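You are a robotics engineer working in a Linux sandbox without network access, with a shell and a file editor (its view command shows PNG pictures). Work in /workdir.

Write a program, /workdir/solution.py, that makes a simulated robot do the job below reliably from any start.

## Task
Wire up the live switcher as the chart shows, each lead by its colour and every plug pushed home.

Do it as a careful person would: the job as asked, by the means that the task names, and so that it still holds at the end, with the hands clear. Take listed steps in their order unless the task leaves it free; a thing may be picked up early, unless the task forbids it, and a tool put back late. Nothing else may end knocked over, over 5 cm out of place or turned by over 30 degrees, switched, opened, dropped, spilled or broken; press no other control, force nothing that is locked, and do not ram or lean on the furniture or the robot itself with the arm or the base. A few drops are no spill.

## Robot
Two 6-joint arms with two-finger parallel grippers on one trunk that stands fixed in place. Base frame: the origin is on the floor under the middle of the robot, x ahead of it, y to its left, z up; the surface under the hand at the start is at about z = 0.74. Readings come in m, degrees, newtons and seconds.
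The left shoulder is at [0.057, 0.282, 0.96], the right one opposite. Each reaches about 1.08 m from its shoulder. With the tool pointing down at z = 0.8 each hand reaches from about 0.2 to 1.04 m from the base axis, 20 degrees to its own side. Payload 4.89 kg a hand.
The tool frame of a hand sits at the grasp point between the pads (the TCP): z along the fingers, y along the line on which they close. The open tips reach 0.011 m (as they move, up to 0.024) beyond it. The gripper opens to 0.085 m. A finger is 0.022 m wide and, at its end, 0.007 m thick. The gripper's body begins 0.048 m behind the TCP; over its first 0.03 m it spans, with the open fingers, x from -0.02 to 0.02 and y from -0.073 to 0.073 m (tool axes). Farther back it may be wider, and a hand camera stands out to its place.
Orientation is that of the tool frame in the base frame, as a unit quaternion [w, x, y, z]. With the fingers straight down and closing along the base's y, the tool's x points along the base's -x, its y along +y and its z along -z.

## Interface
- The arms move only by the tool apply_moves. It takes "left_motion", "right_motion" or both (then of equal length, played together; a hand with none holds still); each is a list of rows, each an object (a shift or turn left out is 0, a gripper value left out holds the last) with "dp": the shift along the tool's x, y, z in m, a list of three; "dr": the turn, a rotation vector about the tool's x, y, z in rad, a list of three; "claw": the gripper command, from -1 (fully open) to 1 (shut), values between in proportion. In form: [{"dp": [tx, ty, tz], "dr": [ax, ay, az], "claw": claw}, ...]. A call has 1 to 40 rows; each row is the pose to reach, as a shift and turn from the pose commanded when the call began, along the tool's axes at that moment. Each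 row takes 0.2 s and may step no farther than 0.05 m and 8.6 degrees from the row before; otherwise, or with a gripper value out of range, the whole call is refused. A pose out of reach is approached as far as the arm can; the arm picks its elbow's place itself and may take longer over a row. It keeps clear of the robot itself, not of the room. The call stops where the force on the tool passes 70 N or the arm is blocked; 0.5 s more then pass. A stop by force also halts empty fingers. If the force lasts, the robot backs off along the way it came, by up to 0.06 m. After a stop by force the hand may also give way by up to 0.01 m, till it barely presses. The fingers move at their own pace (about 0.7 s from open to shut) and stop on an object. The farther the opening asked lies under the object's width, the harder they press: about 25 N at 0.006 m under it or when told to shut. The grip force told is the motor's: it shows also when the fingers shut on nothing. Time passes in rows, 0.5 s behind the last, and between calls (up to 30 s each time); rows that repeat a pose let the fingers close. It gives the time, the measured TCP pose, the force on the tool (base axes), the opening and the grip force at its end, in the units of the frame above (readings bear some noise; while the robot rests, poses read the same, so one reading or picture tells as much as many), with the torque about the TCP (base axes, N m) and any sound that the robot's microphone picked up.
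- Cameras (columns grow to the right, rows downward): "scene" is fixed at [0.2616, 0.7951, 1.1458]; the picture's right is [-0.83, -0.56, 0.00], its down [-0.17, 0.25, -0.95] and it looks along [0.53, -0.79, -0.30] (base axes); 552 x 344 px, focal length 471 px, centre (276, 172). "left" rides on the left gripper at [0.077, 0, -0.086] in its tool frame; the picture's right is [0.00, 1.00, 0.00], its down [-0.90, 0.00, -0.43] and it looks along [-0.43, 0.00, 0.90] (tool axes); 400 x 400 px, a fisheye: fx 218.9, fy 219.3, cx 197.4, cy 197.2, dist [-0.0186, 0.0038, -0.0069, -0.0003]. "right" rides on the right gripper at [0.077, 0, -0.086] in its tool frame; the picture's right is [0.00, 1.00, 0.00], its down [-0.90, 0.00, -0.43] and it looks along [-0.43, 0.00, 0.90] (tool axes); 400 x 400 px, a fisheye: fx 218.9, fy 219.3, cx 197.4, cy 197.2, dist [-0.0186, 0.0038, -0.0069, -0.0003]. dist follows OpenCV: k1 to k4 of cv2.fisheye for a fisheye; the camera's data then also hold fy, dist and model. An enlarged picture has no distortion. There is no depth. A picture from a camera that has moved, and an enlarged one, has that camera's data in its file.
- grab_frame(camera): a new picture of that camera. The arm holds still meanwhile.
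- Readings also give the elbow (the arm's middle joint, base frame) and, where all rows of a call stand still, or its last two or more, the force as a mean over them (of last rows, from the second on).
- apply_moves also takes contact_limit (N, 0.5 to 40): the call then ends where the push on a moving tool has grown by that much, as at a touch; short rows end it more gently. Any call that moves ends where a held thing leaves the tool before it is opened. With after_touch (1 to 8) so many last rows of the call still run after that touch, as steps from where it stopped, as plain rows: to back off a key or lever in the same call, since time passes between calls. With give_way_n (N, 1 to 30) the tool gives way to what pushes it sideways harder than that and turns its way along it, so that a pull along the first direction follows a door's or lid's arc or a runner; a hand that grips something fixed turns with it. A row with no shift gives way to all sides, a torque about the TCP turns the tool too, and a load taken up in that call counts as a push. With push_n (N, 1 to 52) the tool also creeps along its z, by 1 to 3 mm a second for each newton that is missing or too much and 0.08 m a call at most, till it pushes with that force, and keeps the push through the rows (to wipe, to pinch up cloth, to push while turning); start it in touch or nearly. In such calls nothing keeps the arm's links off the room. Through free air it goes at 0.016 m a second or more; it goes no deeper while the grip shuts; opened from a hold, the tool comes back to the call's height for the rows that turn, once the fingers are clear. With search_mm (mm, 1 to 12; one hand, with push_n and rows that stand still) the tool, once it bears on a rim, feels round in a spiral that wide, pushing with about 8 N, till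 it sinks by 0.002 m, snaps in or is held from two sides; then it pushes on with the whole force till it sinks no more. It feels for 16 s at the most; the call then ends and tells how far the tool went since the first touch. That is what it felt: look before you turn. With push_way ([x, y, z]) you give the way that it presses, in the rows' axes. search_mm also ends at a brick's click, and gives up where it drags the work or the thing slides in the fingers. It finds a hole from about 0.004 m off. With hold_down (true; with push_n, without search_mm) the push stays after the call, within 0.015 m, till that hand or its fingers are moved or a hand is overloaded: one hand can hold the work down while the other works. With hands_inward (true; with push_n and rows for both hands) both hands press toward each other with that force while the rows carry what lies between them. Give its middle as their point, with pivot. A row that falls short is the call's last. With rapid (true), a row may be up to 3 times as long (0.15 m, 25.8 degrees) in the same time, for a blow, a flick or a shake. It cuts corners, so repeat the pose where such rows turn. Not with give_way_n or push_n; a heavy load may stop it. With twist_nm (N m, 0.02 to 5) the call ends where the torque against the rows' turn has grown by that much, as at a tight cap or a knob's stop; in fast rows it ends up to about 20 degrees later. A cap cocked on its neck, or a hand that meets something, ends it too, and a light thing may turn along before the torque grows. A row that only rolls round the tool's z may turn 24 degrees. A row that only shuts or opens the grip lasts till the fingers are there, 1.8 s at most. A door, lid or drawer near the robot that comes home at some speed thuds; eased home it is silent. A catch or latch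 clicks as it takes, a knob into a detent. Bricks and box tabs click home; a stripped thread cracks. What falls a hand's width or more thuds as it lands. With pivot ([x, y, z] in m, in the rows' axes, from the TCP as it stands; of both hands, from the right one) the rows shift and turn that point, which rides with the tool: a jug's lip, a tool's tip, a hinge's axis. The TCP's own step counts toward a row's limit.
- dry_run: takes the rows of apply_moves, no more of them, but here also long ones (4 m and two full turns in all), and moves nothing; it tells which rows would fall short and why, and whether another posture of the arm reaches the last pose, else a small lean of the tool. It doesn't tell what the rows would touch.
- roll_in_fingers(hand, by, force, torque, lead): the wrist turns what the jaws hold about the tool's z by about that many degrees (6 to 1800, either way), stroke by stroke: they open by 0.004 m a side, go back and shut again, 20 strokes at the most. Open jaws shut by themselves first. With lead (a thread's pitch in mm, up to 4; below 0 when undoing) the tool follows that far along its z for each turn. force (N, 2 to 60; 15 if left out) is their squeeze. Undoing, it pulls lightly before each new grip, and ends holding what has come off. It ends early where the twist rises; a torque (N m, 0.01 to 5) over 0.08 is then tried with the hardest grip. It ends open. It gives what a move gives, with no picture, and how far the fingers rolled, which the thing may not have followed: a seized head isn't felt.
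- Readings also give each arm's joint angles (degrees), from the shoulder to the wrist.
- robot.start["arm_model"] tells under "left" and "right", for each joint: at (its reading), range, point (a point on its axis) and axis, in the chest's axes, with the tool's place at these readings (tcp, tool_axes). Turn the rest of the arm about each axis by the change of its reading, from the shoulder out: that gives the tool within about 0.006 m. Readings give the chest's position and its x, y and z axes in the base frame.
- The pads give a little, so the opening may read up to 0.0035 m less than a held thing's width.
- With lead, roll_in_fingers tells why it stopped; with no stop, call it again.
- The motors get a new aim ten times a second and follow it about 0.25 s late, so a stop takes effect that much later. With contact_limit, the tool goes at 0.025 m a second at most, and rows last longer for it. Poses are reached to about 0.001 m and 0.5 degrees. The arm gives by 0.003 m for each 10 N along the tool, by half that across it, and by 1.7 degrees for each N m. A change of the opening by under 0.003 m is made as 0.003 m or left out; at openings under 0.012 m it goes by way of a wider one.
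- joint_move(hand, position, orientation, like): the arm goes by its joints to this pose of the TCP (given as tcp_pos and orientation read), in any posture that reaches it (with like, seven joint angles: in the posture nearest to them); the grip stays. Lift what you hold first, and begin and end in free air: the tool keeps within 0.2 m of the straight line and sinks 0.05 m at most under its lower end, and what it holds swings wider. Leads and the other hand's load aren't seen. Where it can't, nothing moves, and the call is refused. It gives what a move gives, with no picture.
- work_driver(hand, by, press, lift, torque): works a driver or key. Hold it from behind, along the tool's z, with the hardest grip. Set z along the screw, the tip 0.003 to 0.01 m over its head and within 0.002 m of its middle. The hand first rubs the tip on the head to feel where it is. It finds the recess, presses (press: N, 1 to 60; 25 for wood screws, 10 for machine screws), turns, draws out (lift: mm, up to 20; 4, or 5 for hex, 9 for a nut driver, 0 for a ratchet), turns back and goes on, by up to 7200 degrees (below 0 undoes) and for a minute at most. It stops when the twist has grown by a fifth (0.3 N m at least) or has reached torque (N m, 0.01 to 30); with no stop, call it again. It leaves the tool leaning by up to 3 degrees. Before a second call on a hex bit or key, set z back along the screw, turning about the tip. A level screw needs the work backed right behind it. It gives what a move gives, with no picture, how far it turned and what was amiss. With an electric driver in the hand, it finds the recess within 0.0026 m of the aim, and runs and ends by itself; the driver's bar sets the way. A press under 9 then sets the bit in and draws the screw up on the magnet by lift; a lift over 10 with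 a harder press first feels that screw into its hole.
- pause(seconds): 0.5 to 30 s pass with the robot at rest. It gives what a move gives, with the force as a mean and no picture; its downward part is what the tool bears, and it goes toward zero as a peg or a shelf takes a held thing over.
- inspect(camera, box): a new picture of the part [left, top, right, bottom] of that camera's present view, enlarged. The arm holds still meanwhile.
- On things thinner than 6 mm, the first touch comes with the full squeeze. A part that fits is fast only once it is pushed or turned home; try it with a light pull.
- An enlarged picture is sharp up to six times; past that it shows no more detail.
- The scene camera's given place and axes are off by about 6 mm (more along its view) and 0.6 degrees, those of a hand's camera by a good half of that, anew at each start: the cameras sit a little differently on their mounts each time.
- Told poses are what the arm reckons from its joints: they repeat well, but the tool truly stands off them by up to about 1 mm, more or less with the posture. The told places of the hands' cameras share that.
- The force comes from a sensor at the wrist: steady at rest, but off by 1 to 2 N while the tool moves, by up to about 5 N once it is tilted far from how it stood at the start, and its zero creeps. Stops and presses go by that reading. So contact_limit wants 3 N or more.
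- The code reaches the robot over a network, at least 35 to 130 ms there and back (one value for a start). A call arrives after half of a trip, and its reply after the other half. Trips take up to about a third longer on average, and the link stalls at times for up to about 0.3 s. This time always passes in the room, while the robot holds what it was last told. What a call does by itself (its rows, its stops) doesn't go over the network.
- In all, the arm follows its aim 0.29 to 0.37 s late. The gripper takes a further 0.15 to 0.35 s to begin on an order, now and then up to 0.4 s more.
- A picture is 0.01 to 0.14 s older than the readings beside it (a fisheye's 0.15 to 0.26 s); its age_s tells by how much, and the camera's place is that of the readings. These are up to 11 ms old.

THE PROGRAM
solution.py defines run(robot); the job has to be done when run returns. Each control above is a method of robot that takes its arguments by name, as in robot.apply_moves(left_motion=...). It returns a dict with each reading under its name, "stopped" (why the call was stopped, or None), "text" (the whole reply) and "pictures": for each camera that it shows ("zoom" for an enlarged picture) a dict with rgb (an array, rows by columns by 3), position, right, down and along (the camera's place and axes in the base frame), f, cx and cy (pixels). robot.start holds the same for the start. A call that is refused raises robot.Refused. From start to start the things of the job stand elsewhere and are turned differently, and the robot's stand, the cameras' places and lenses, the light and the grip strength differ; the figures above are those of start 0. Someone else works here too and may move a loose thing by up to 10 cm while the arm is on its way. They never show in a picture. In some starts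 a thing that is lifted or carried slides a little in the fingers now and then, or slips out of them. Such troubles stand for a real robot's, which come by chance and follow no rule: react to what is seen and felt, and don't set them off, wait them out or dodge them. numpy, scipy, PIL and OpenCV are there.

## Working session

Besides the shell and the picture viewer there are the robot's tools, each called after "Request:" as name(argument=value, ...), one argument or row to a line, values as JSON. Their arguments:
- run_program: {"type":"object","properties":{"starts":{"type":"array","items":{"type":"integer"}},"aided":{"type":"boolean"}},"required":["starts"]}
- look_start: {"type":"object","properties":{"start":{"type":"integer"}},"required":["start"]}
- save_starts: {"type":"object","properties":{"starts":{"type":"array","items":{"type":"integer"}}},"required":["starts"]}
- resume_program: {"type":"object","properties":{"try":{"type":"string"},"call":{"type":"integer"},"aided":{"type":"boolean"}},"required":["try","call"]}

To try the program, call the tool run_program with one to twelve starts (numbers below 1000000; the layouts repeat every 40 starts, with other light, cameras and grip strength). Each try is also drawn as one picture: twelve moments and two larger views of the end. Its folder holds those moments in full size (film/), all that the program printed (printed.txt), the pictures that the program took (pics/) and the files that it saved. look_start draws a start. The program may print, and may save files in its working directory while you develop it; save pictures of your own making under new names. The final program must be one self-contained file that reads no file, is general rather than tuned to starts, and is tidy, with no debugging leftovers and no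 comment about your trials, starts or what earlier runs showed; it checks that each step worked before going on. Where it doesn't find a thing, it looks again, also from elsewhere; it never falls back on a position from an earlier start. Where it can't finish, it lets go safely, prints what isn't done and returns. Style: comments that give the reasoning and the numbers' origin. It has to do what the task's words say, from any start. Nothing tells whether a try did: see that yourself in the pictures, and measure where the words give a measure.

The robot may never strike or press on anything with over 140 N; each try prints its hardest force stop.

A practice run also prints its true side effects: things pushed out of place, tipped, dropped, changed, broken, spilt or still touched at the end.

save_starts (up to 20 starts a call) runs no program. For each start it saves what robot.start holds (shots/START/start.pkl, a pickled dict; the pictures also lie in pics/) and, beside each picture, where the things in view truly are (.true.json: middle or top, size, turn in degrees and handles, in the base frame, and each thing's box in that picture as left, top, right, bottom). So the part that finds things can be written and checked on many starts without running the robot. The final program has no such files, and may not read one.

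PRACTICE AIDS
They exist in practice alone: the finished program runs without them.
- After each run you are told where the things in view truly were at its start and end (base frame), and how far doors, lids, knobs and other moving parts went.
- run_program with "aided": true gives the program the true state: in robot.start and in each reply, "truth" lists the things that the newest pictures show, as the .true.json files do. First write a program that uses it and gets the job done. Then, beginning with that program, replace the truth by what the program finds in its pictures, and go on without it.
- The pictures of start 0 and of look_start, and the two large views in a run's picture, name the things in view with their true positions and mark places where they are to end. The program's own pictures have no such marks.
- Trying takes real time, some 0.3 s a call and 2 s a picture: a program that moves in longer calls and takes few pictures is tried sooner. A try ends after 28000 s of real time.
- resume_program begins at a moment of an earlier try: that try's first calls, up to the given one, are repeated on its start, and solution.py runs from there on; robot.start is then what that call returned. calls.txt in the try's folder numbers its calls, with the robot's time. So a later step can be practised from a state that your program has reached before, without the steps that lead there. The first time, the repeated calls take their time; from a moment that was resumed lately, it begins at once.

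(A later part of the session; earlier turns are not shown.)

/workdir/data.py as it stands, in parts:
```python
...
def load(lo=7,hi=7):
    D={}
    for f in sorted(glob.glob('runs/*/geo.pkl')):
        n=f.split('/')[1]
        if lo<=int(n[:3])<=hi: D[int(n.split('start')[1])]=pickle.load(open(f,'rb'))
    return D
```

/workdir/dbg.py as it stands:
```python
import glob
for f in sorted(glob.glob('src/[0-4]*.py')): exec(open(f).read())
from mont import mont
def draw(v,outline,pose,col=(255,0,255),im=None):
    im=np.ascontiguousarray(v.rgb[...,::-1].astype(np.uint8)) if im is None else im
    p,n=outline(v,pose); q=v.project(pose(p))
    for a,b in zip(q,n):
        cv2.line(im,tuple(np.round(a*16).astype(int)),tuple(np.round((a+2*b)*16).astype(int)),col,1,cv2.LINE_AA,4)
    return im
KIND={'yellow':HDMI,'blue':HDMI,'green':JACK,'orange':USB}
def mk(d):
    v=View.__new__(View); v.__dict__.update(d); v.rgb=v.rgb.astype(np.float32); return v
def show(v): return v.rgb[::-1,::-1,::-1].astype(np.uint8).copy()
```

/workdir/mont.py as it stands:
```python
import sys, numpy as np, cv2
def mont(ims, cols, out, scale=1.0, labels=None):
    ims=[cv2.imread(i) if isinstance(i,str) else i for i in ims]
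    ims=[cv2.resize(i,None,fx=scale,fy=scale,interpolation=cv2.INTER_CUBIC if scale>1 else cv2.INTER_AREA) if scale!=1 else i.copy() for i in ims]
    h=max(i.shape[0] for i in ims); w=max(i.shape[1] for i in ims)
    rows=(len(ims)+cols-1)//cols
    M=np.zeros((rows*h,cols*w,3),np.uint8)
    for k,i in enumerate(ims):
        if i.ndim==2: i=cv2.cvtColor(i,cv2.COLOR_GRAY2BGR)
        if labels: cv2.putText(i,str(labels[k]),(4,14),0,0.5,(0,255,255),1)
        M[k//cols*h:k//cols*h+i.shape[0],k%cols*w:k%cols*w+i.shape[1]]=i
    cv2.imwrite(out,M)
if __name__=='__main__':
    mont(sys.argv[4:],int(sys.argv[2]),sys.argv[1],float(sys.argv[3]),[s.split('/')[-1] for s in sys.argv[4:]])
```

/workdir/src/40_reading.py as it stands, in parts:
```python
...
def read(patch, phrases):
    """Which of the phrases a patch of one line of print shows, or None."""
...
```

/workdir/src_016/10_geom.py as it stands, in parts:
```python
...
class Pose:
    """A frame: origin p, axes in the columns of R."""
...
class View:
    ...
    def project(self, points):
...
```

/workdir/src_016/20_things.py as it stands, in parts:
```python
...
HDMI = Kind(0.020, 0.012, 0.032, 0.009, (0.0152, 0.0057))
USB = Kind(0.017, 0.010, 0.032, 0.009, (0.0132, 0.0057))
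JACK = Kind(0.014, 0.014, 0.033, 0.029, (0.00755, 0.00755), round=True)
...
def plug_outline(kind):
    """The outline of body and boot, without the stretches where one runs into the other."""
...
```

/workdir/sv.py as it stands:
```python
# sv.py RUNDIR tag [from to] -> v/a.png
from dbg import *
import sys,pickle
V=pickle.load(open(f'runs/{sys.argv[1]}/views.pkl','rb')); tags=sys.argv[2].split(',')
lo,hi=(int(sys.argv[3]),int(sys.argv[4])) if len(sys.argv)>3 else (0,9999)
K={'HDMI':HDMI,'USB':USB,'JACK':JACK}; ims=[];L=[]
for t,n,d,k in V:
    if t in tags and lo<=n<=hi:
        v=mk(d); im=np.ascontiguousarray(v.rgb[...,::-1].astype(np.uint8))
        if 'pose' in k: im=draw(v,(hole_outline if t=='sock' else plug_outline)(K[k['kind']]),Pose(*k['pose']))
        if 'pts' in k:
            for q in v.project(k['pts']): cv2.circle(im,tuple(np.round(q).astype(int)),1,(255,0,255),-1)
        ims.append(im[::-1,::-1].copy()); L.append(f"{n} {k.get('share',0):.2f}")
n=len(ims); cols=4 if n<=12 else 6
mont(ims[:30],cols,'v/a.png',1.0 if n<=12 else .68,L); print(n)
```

```bash
cd /workdir && python3 - <<'E'
import glob,re,numpy as np
rows=[]
for f in sorted(glob.glob('runs/0[12][0-9]_*/log.txt')):
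    L=open(f).read().splitlines(); t=None; h=None
    for l in L:
        m=re.search(r'held \S+ mid \((\S+) (\S+) (\S+)\).*TRUE \[(\S+), (\S+), (\S+)\]',l)
        if m: h=[float(x) for x in m.groups()]
        m=re.search(r'socket \S+ \((\S+) ',l)
        if m: sx=float(m[1])
        m=re.search(r'touch \[([^\]]*)\]( free)?',l)
        if m: t=(float(m[1].split()[0]),bool(m[2]))
        m=re.search(r'(PLUGGED|MISSED) SWITCHER (\S+).*\) \[([^\]]*)\]',l)
        if m and t and h:
            a=[float(x) for x in m[3].split()]
            face=0.85 if sx<0.875 else 0.9
            rows.append((t[0],t[1],a[0]-(29 if m[2]=='MIC' else 9),a[2],(h[5]-h[2])*1000,(face-sx)*1000,(h[3]-h[0])*1000,m[1]=='PLUGGED'))
R=np.array(rows,float); print(len(R))
ok=R[:,7]>0; st=R[:,1]==0
print('touch->face err',np.polyfit(R[st,0],R[st,5],1), np.std(R[st,5]-np.polyval(np.polyfit(R[st,0],R[st,5],1),R[st,0])))
print('face err->true z err',np.polyfit(R[:,5],R[:,4],1),np.std(R[:,4]),np.std(R[:,4]-np.polyval(np.polyfit(R[:,5],R[:,4],1),R[:,5])))
print('touch->true z err',np.polyfit(R[st,0],R[st,4],1),np.std(R[st,4]),np.std(R[st,4]-np.polyval(np.polyfit(R[st,0],R[st,4],1),R[st,0])))
print('adv->dz',np.polyfit(R[ok,2],R[ok,3],1)); print('touch->adv',np.polyfit(R[ok&st,0],R[ok&st,2],1)); print('mean held x err',R[:,6].mean(),'z',R[:,4].mean(),'face',R[:,5].mean(),R[:,5].std())
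E
grep -E 'CHOOSE|survey|PULL|TROUBLE|PLUGGED|pinched|check' runs/020_start10/log.txt | cut -c1-170 | sed -n 9,70p; python3 sv.py 020_start10 survey 160 520
```

```text
78
touch->face err [ 0.67347768 -1.2664981 ] 0.7302712203929179
face err->true z err [0.41094584 0.12109444] 0.9482405243632601 0.6343691710247217
touch->true z err [ 0.31265931 -0.43833159] 0.6204727868149708 0.49306820941600593
adv->dz [-0.18682094  0.28899789]
touch->adv [0.66956473 0.73375158]
mean held x err -0.5474358974358614 z 0.18589743589746663 face 0.15769230769229603 1.7150554473184672
[131 t=178] survey y 0.762 0.042 -12, 0.835 0.425 -10; g 0.740 0.100 9, 0.705 0.307 9; b 0.818 -0.137 -8, 0.753 -0.476 19
[131 t=178] CHOOSE green SWITCHER MIC (0.7398 0.1003 0.7458) y9.3 p0.6 r0.0
[138 t=197]   pinched left 1.3 above, gap 0.0139 (0.7340 0.0988 0.7666) y-170.7 p15.1 r180.0
[148 t=218]   PLUGGED SWITCHER MIC (0.8522 0.0844 0.7800) [34.6  0.2 -0. ] 1.2deg
[160 t=229] survey y 0.763 0.042 -11, 0.835 0.425 -11; g 0.710 0.305 39; b 0.818 -0.137 -9, 0.753 -0.476 19
[160 t=229] CHOOSE green MICROPHONE OUT (0.7103 0.3055 0.7459) y39.3 p-0.6 r0.0
[167 t=247]   pinched left 1.5 above, gap 0.0135 (0.7050 0.3005 0.7668) y-140.6 p15.0 r-179.9
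[177 t=272]   PLUGGED MICROPHONE OUT (0.8496 0.1838 0.7800) [40.7 -0.1 -0.5] 0.8deg
[188 t=283] survey y 0.763 0.041 -10, 0.835 0.425 -11; b 0.818 -0.138 -8, 0.753 -0.476 18
[188 t=283] CHOOSE blue SWITCHER OUT (0.8181 -0.1377 0.7458) y-8.5 p1.4 r3.4
[188 t=283] PULL CLEAR
[199 t=306]   pinched right 2.1 above, gap 0.0053 (0.7057 -0.1625 0.7674) y-109.9 p14.9 r-179.9
[213 t=324] survey y 0.762 0.042 -11, 0.835 0.425 -11; b 0.819 -0.152 -17, 0.753 -0.476 15
[213 t=324] CHOOSE blue SWITCHER OUT (0.8189 -0.1521 0.7445) y-16.8 p0.2 r-0.0
[213 t=324] PULL CLEAR
[224 t=348]   pinched right 1.9 above, gap 0.0043 (0.7013 -0.1533 0.7672) y-110.0 p15.1 r-179.9
[238 t=366] survey y 0.763 0.041 -10, 0.835 0.425 -10; b 0.814 -0.164 -24, 0.753 -0.476 12
[238 t=366] CHOOSE yellow CAMERA OUT (0.8346 0.4248 0.7452) y-10.1 p1.0 r-3.4
[245 t=383]   pinched left 1.2 above, gap 0.0201 (0.8284 0.4269 0.7665) y169.0 p15.1 r179.7
[255 t=408]   PLUGGED CAMERA OUT (0.8513 0.3140 0.7800) [13.3 -0.2 -0.4] 0.8deg
[265 t=418] survey y 0.761 0.039 15; b 0.814 -0.164 -23, 0.753 -0.476 12
[265 t=418] CHOOSE yellow SWITCHER CAM 2 (0.7607 0.0392 0.7452) y15.1 p-0.8 r4.4
[272 t=435]   pinched left 0.8 above, gap 0.0201 (0.7560 0.0374 0.7661) y-165.6 p15.1 r179.9
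[282 t=456]   PLUGGED SWITCHER CAM 2 (0.8507 -0.0416 0.7800) [12.5 -0.2 -0.3] 1.0deg
[292 t=468] survey b 0.814 -0.164 -24, 0.754 -0.476 12
[292 t=468] CHOOSE blue SWITCHER OUT (0.8144 -0.1642 0.7445) y-23.6 p0.6 r0.2
[292 t=468] PULL CLEAR
[303 t=491]   pinched right 2.0 above, gap 0.0043 (0.7011 -0.1483 0.7673) y-110.1 p14.9 r-179.8
[314 t=509] survey b 0.792 -0.186 -42, 0.753 -0.476 10
[314 t=509] CHOOSE blue SWITCHER OUT (0.7924 -0.1863 0.7459) y-42.2 p3.2 r-0.8
[314 t=509] PULL CLEAR
[325 t=530]   pinched right 1.9 above, gap 0.0076 (0.7642 -0.1640 0.7672) y140.1 p15.2 r-180.0
[338 t=549] survey b 0.756 -0.127 -26, 0.754 -0.475 -4
[338 t=549] CHOOSE blue MONITOR IN (0.7542 -0.4749 0.7449) y-3.8 p-0.1 r2.8
[344 t=565]   pinched right 1.2 above, gap 0.0201 (0.7451 -0.4743 0.7665) y176.7 p14.7 r-180.0
[354 t=587]   PLUGGED MONITOR IN (0.8498 -0.3701 0.7800) [ 8.3 -0.4  0.4] 0.4deg
[361 t=598] survey b 0.741 -0.132 -65
[361 t=598] CHOOSE blue SWITCHER OUT (0.7414 -0.1321 0.7455) y-65.1 p0.5 r-0.5
[364 t=604] TROUBLE the blue plug isn't where it was
[368 t=612] survey b 0.741 -0.132 -65
[368 t=612] CHOOSE blue SWITCHER OUT (0.7411 -0.1318 0.7458) y-65.1 p0.3 r-3.9
[368 t=612] PULL CLEAR
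[378 t=634]   pinched right 2.0 above, gap 0.0069 (0.7286 -0.0985 0.7673) y110.0 p15.1 r-179.9
[388 t=653] survey b 0.740 -0.080 -36
[388 t=653] CHOOSE blue SWITCHER OUT (0.7396 -0.0802 0.7451) y-35.9 p2.0 r0.1
[394 t=668]   pinched right 3.2 above, gap 0.0201 (0.7372 -0.0771 0.7685) y146.5 p15.0 r-180.0
[403 t=686]   PLUGGED SWITCHER OUT (0.8503 -0.0824 0.7800) [8.7 0.5 0.2] 0.9deg
[408 t=696]   check yellow 0.94 [ 1.2  0.9 -0.5]
[411 t=701]   check yellow 0.91 [ 0.3 -0.  -1.8]
[414 t=705]   check orange 0.97 [ 1.4  1.  -0.4]
[417 t=708]   check orange 0.00 [0. 0. 0.]
[420 t=711]   check orange 0.00 [0. 0. 0.]
[424 t=720]   check green 0.94 [-1.4 -0.1 -0.5]
[427 t=723]   check green 0.99 [-0.4  1.2 -1.1]
[430 t=727]   check blue 0.98 [ 1.9  0.5 -0.8]
[433 t=735]   check blue 0.95 [ 1.5  0.1 -0.7]
[440 t=744] survey o 0.802 -0.115 -20
[440 t=744] CHOOSE orange SWITCHER USB (0.8023 -0.1146 0.7443) y-19.7 p0.2 r-1.3
[440 t=744] PULL CLEAR
[451 t=765]   pinched right 1.8 above, gap 0.004 (0.7420 -0.0978 0.7671) y169.9 p14.9 r179.8
[461 t=783] survey o 0.810 -0.127 -28
[461 t=783] CHOOSE orange SWITCHER USB (0.8105 -0.1268 0.7450) y-28.2 p1.3 r1.0
31
```

View /workdir/v/a.png

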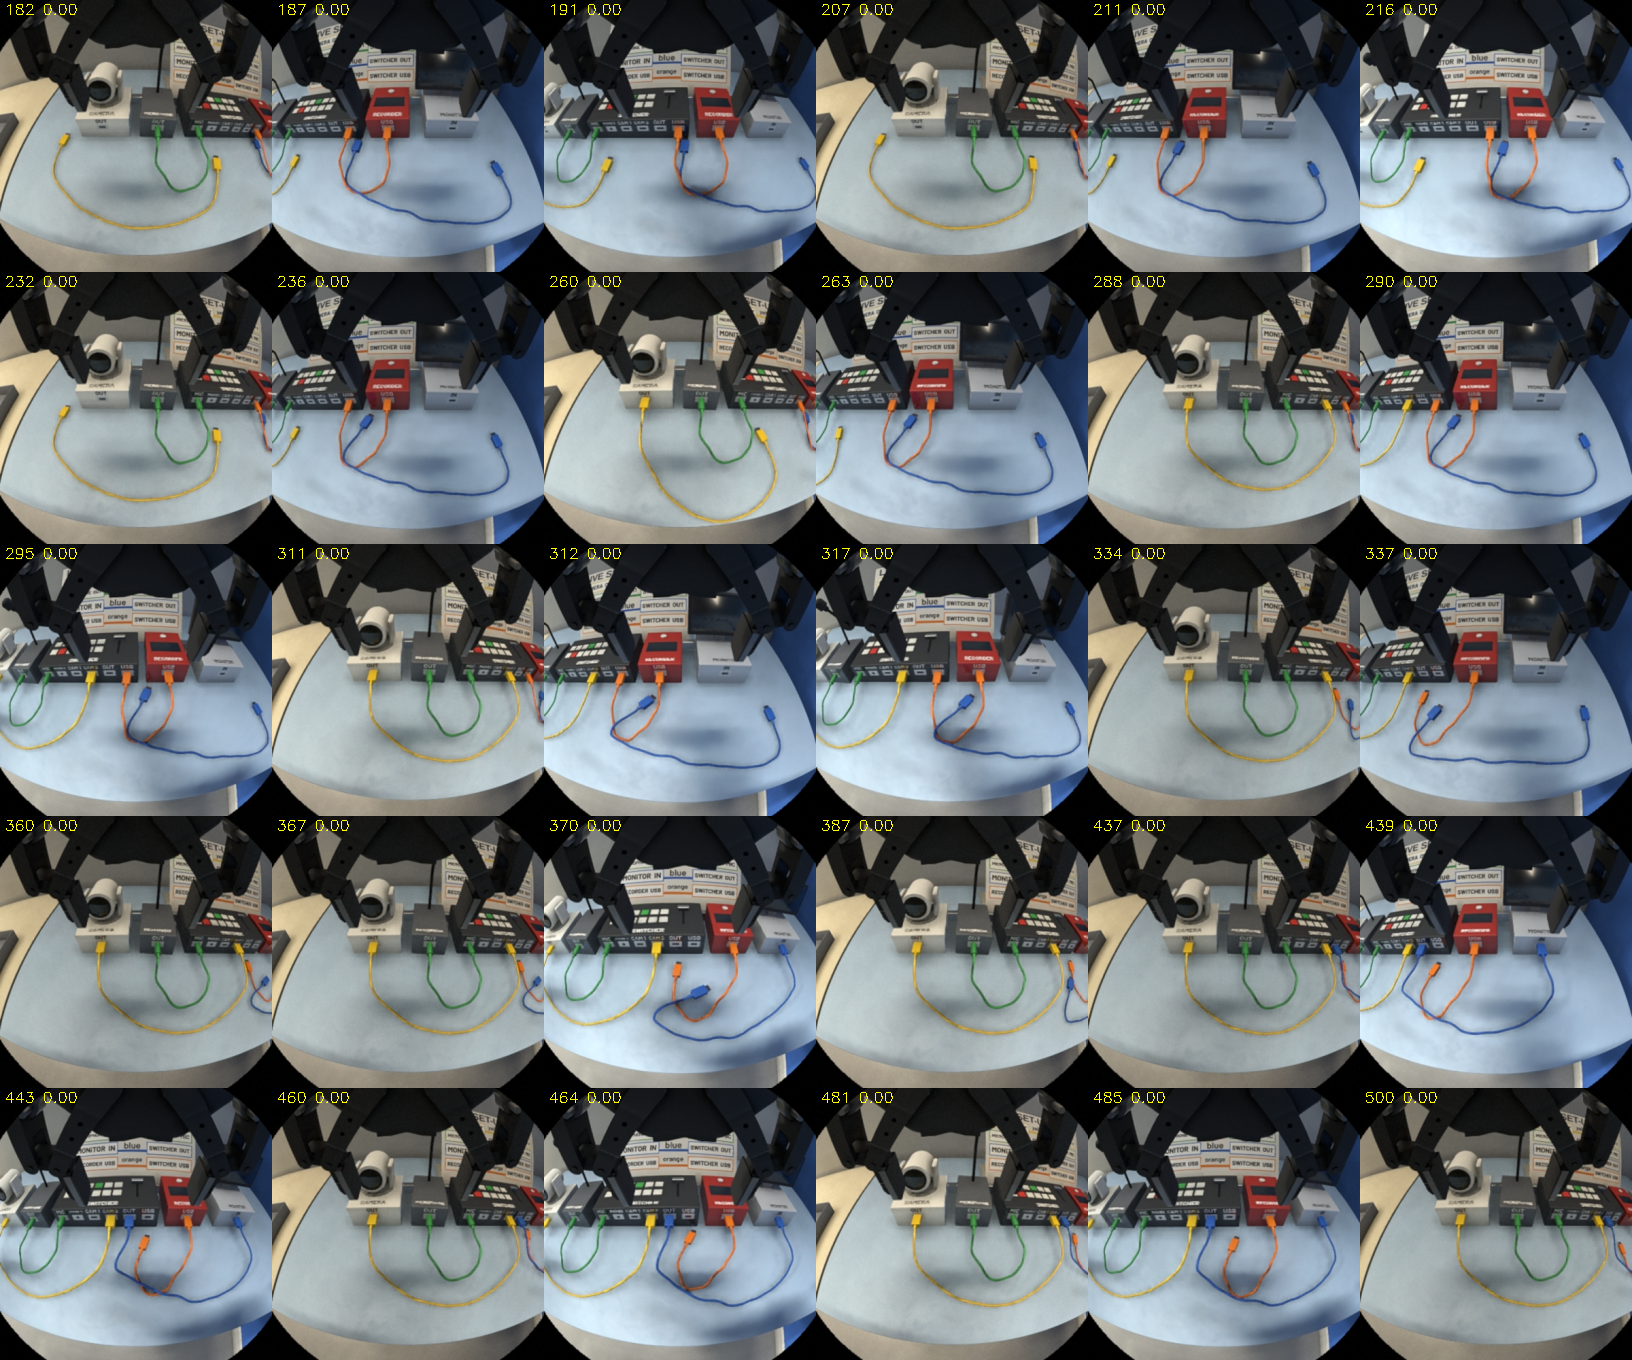

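```bash
cd /workdir && grep -E 'CHOOSE|survey' runs/020_start10/log.txt | head -8 | cut -c1-200; awk '/PULL CLEAR/,/survey/' runs/020_start10/log.txt | grep -v -E 'survey|PULL' | cut -c1-150; python3 - <<'E'
from dbg import *
import pickle
V=pickle.load(open('runs/020_start10/views.pkl','rb')); ims=[];L=[]
sv=[(n,d) for t,n,d,k in V if t=='survey' and k['side']=='right'][:3]
for n,d in sv: ims.append(show(mk(d)));L.append(n)
for t,n,d,k in V:
    if t=='cord' and d['dist'] is None:
        v=mk(d); im=np.ascontiguousarray(v.rgb[...,::-1].astype(np.uint8))
        for q in v.project(k['pts']): cv2.circle(im,tuple(np.round(q).astype(int)),2,(255,0,255),-1)
        ims.append(im[::-1,::-1].copy());L.append(n)
mont(ims[:12],4,'v/a.png',1,L)
E
```

```text
[54 t=43] survey y 0.763 0.041 -11, 0.835 0.425 -11; o 0.799 -0.036 -20, 0.734 -0.233 -18; g 0.740 0.100 10, 0.706 0.307 9; b 0.765 -0.083 -1, 0.751 -0.472 -1
[54 t=43] CHOOSE orange RECORDER USB (0.7343 -0.2333 0.7446) y-18.5 p1.4 r-0.0
[100 t=122] survey y 0.762 0.042 -11, 0.835 0.425 -11; o 0.797 -0.035 -18; g 0.740 0.100 9, 0.706 0.307 9; b 0.779 -0.090 -1, 0.751 -0.472 -1
[100 t=122] CHOOSE orange SWITCHER USB (0.7970 -0.0350 0.7442) y-17.7 p0.6 r5.3
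[131 t=178] survey y 0.762 0.042 -12, 0.835 0.425 -10; g 0.740 0.100 9, 0.705 0.307 9; b 0.818 -0.137 -8, 0.753 -0.476 19
[131 t=178] CHOOSE green SWITCHER MIC (0.7398 0.1003 0.7458) y9.3 p0.6 r0.0
[160 t=229] survey y 0.763 0.042 -11, 0.835 0.425 -11; g 0.710 0.305 39; b 0.818 -0.137 -9, 0.753 -0.476 19
[160 t=229] CHOOSE green MICROPHONE OUT (0.7103 0.3055 0.7459) y39.3 p-0.6 r0.0
[199 t=306]   pinched right 2.1 above, gap 0.0053 (0.7057 -0.1625 0.7674) y-109.9 p14.9 r-179.9
[200 t=309]   call {'contact_limit': 5} [0.6953, -0.1533, 0.7842] [3.6, -0.9, 0.1] stopped in row 5 (right hand): the force on the tool changed by as 
[224 t=348]   pinched right 1.9 above, gap 0.0043 (0.7013 -0.1533 0.7672) y-110.0 p15.1 r-179.9
[225 t=350]   call {'contact_limit': 5} [0.6954, -0.1465, 0.7842] [3.4, -1.1, 0.0] stopped in row 4 (right hand): the force on the tool changed by as 
[303 t=491]   pinched right 2.0 above, gap 0.0043 (0.7011 -0.1483 0.7673) y-110.1 p14.9 r-179.8
[304 t=494]   call {'contact_limit': 5} [0.6961, -0.1404, 0.7843] [2.0, -1.3, 0.5] stopped in row 6 (right hand): the force on the tool changed by as 
[325 t=530]   pinched right 1.9 above, gap 0.0076 (0.7642 -0.1640 0.7672) y140.1 p15.2 r-180.0
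[326 t=535]   call {'contact_limit': 5} [0.7268, -0.0984, 0.7845] [-0.5, -0.1, 0.1] stopped in row 14 (right hand): the force on the tool changed by a
[330 t=543]   call {} [0.712, -0.0992, 0.8318] [-0.3, -0.1, 0.2] None ['heard: pop']
[378 t=634]   pinched right 2.0 above, gap 0.0069 (0.7286 -0.0985 0.7673) y110.0 p15.1 r-179.9
[451 t=765]   pinched right 1.8 above, gap 0.004 (0.7420 -0.0978 0.7671) y169.9 p14.9 r179.8
[472 t=804]   pinched right 2.5 above, gap 0.004 (0.7514 -0.0994 0.7672) y159.9 p35.1 r-179.8
[492 t=844]   pinched right 1.9 above, gap 0.004 (0.7534 -0.1158 0.7672) y159.9 p15.3 r-179.9
```

View /workdir/v/a.png

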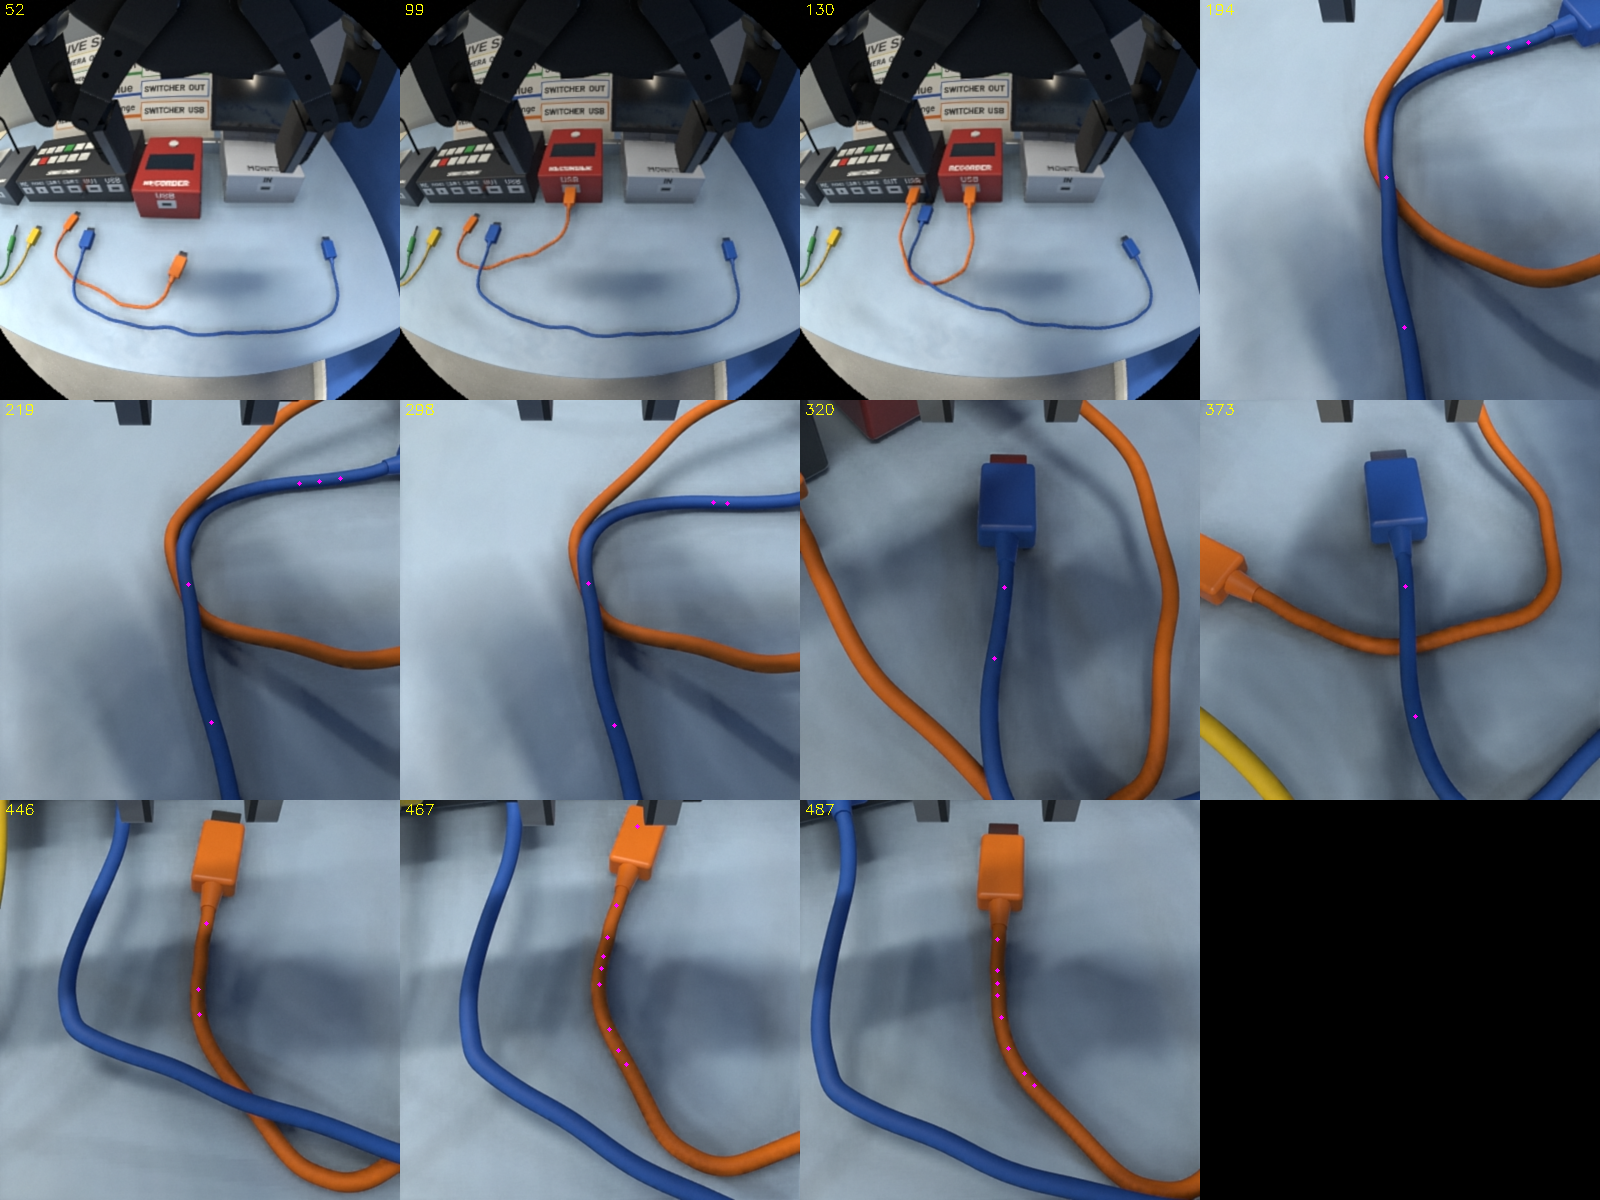

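```bash
cd /workdir && cat > t19.py <<'E'
# pictures before each TROUBLE
from dbg import *
import pickle,re,sys,glob
ims=[];L=[]
K={'HDMI':HDMI,'USB':USB,'JACK':JACK}
for r in sorted(glob.glob(f'runs/{sys.argv[1]}_*')):
    V=pickle.load(open(r+'/views.pkl','rb'))
    for l in open(r+'/log.txt'):
        m=re.match(r'\[(\d+) .*TROUBLE (.*)',l)
        if m and re.search(sys.argv[2],m[2]):
            t,n,d,k=[x for x in V if x[1]<=int(m[1]) and x[0] in ('lying','held','cord')][-1]
            v=mk(d); im=draw(v,plug_outline(K[k['kind']]),Pose(*k['pose'])) if 'pose' in k else v.rgb[...,::-1].astype(np.uint8)
            ims.append(im[::-1,::-1].copy()); L.append(f"{r[9:]} {n} {k.get('share',0):.2f} {m[2][-32:]}")
mont(ims,4,'v/a.png',1,L); print(len(ims))
E
python3 t19.py 020 .; for s in 12 14; do grep -B3 'would meet' runs/020_start$s/log.txt | cut -c1-160; done
```

```text
12
[89 t=118]   socket 1.00 (0.8496 -0.1745 0.7800) y-0.5 chg [3.  0.9 0. ]
[92 t=120]   held 0.82 mid (0.8047 -0.1749 0.7773) y-0.9 p-4.2 r-0.2 chg [ 2.1  0.4 -0.9] 6deg TRUE [0.803, -0.176, 0.778] y0 tilt93
[92 t=120]   socket 1.00 (0.8497 -0.1749 0.7800) y-0.5 chg [ 0.1 -0.3 -0. ]
[92 t=120] TROUBLE the orange plug sits so that the hand would meet a device
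[57 t=59]   pinched left 1.3 above, gap 0.0141 (0.8210 0.0079 0.7666) y-168.9 p14.8 r179.9
[60 t=68]   held 0.98 mid (0.8306 0.0353 0.7809) y0.1 p-0.6 r-0.1 chg [-0.9  0.1  0.4] 0deg TRUE [0.831, 0.035, 0.78] y0 tilt89
[60 t=68]   socket 0.97 (0.8995 0.0348 0.7800) y0.0 chg [ 1.8 -0.9 -0. ]
[60 t=68] TROUBLE the green plug sits so that the hand would meet a device
--
[207 t=323]   pinched left 6.3 above, gap 0.0137 (0.7822 0.0271 0.7716) y-149.3 p15.2 r179.9
[209 t=330]   held 0.93 mid (0.8326 0.0353 0.7814) y0.1 p-1.2 r-0.2 chg [-1.5 -0.   0.8] 1deg TRUE [0.833, 0.035, 0.781] y0 tilt89
[209 t=330]   socket 1.00 (0.8996 0.0347 0.7800) y0.0 chg [ 0.1 -0.1  0. ]
[209 t=330] TROUBLE the green plug sits so that the hand would meet a device
```

View /workdir/v/a.png

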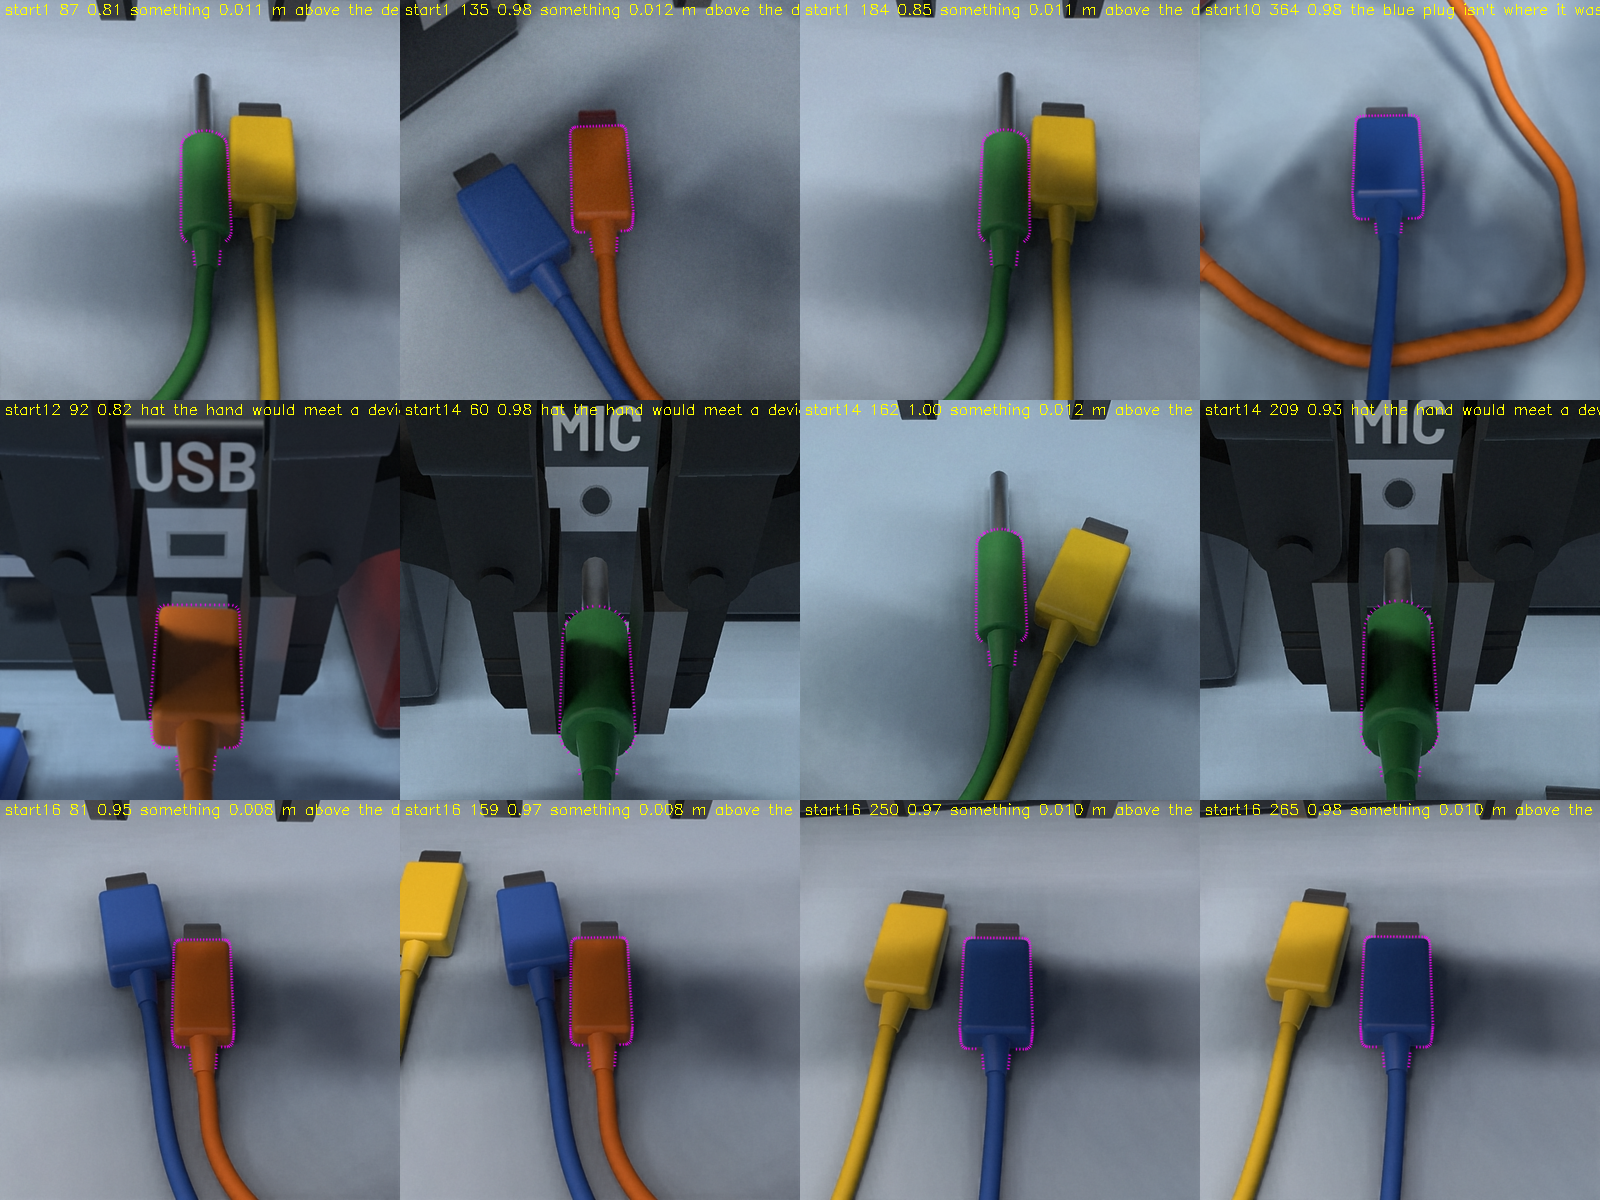

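```bash
cd /workdir && python3 - <<'E'
import glob,re,numpy as np,json
out=[]
for f in sorted(glob.glob('runs/0[12][0-9]_*/log.txt')):
    t=None
    for l in open(f):
        m=re.search(r'touch \[([^\]]*)\]( free)?',l)
        if m: t=(float(m[1].split()[0]),bool(m[2]))
        m=re.search(r'(PLUGGED|MISSED) SWITCHER (\S+).*\) \[([^\]]*)\]',l)
        if m and t:
            a=[float(x) for x in m[3].split()]; out.append((t[1],m[1][0],m[2],t[0],round(a[0]-(29 if m[2]=='MIC' else 9),1),a[2]))
print('free',[o[1:] for o in out if o[0]])
print('stopped extremes',[o[1:] for o in out if not o[0] and (o[3]<-0.8 or o[3]>2.2)])
# crossed inner plugs at the start
for s in range(30):
    P={}
    for f in glob.glob(f'shots/{s}/pics/*.true.json'):
        d=json.load(open(f)); d=d if isinstance(d,list) else d['things']
        for t in d:
            if 'plug' in t['name']: P.setdefault(t['name'][0],set()).add(t['centre'][1])
    try:
        if max(P['o'])>max(P['b']) or min(P['g'])<min(P['y']) or max(P['b'])>min(P['y']): print(s,'crossed',max(P['o']),max(P['b']),min(P['y']),min(P['g']))
    except KeyError: print(s,'?')
E
```

```text
free [('P', 'OUT', 3.9, 3.2, 0.1), ('P', 'MIC', 2.1, 3.2, -0.2), ('P', 'USB', 1.8, 3.4, -1.0), ('P', 'OUT', 2.6, 2.9, -0.7), ('P', 'CAM', 2.0, 3.8, -0.8), ('P', 'MIC', 1.7, 3.9, -0.0), ('P', 'CAM', 1.7, 2.6, -0.3), ('P', 'MIC', 2.1, 4.6, -0.1), ('P', 'MIC', 2.1, 4.2, 0.1), ('P', 'USB', 1.3, 1.6, 0.1), ('P', 'CAM', 2.0, 1.4, -0.4), ('P', 'MIC', 2.1, 5.6, -0.0), ('P', 'CAM', 1.5, 3.5, -0.3), ('P', 'USB', 2.9, 3.7, -0.1), ('P', 'OUT', 1.7, 0.9, 0.5), ('P', 'OUT', 1.1, 1.2, 0.1), ('P', 'MIC', 2.4, 5.5, -1.2), ('P', 'CAM', 1.7, 1.3, 0.3), ('P', 'OUT', 1.8, 2.1, -0.1), ('M', 'USB', 2.7, -0.1, -1.5), ('P', 'USB', 2.3, 5.0, -0.9), ('M', 'OUT', 2.8, -1.6, -1.2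), ('P', 'OUT', 2.3, 4.9, -0.9), ('M', 'CAM', 1.7, -1.6, -0.4), ('P', 'CAM', 2.0, 5.8, -1.1), ('P', 'USB', 2.4, 3.0, 0.0), ('P', 'MIC', 2.2, 5.8, -0.1), ('P', 'CAM', 1.3, 2.1, -0.1), ('P', 'MIC', 1.8, 7.6, -1.4), ('P', 'CAM', 1.2, 0.6, 0.0), ('P', 'MIC', 2.1, 4.4, 0.2), ('P', 'USB', 2.2, 2.6, -0.2), ('P', 'MIC', 1.3, 3.3, -0.1), ('P', 'OUT', 2.0, 1.5, -0.2), ('P', 'CAM', 1.2, 1.0, 0.0)]
stopped extremes [('P', 'CAM', 4.9, 4.6, -1.1), ('P', 'OUT', -2.3, -1.5, 0.7), ('P', 'USB', -1.1, 0.2, 1.0), ('P', 'OUT', -1.5, -0.3, 0.8), ('P', 'OUT', -0.9, -0.7, 0.9), ('P', 'CAM', -1.0, -0.6, 0.4)]
6 crossed 0.074 0.029 0.116 0.21
10 crossed -0.036 -0.083 0.042 0.102
```

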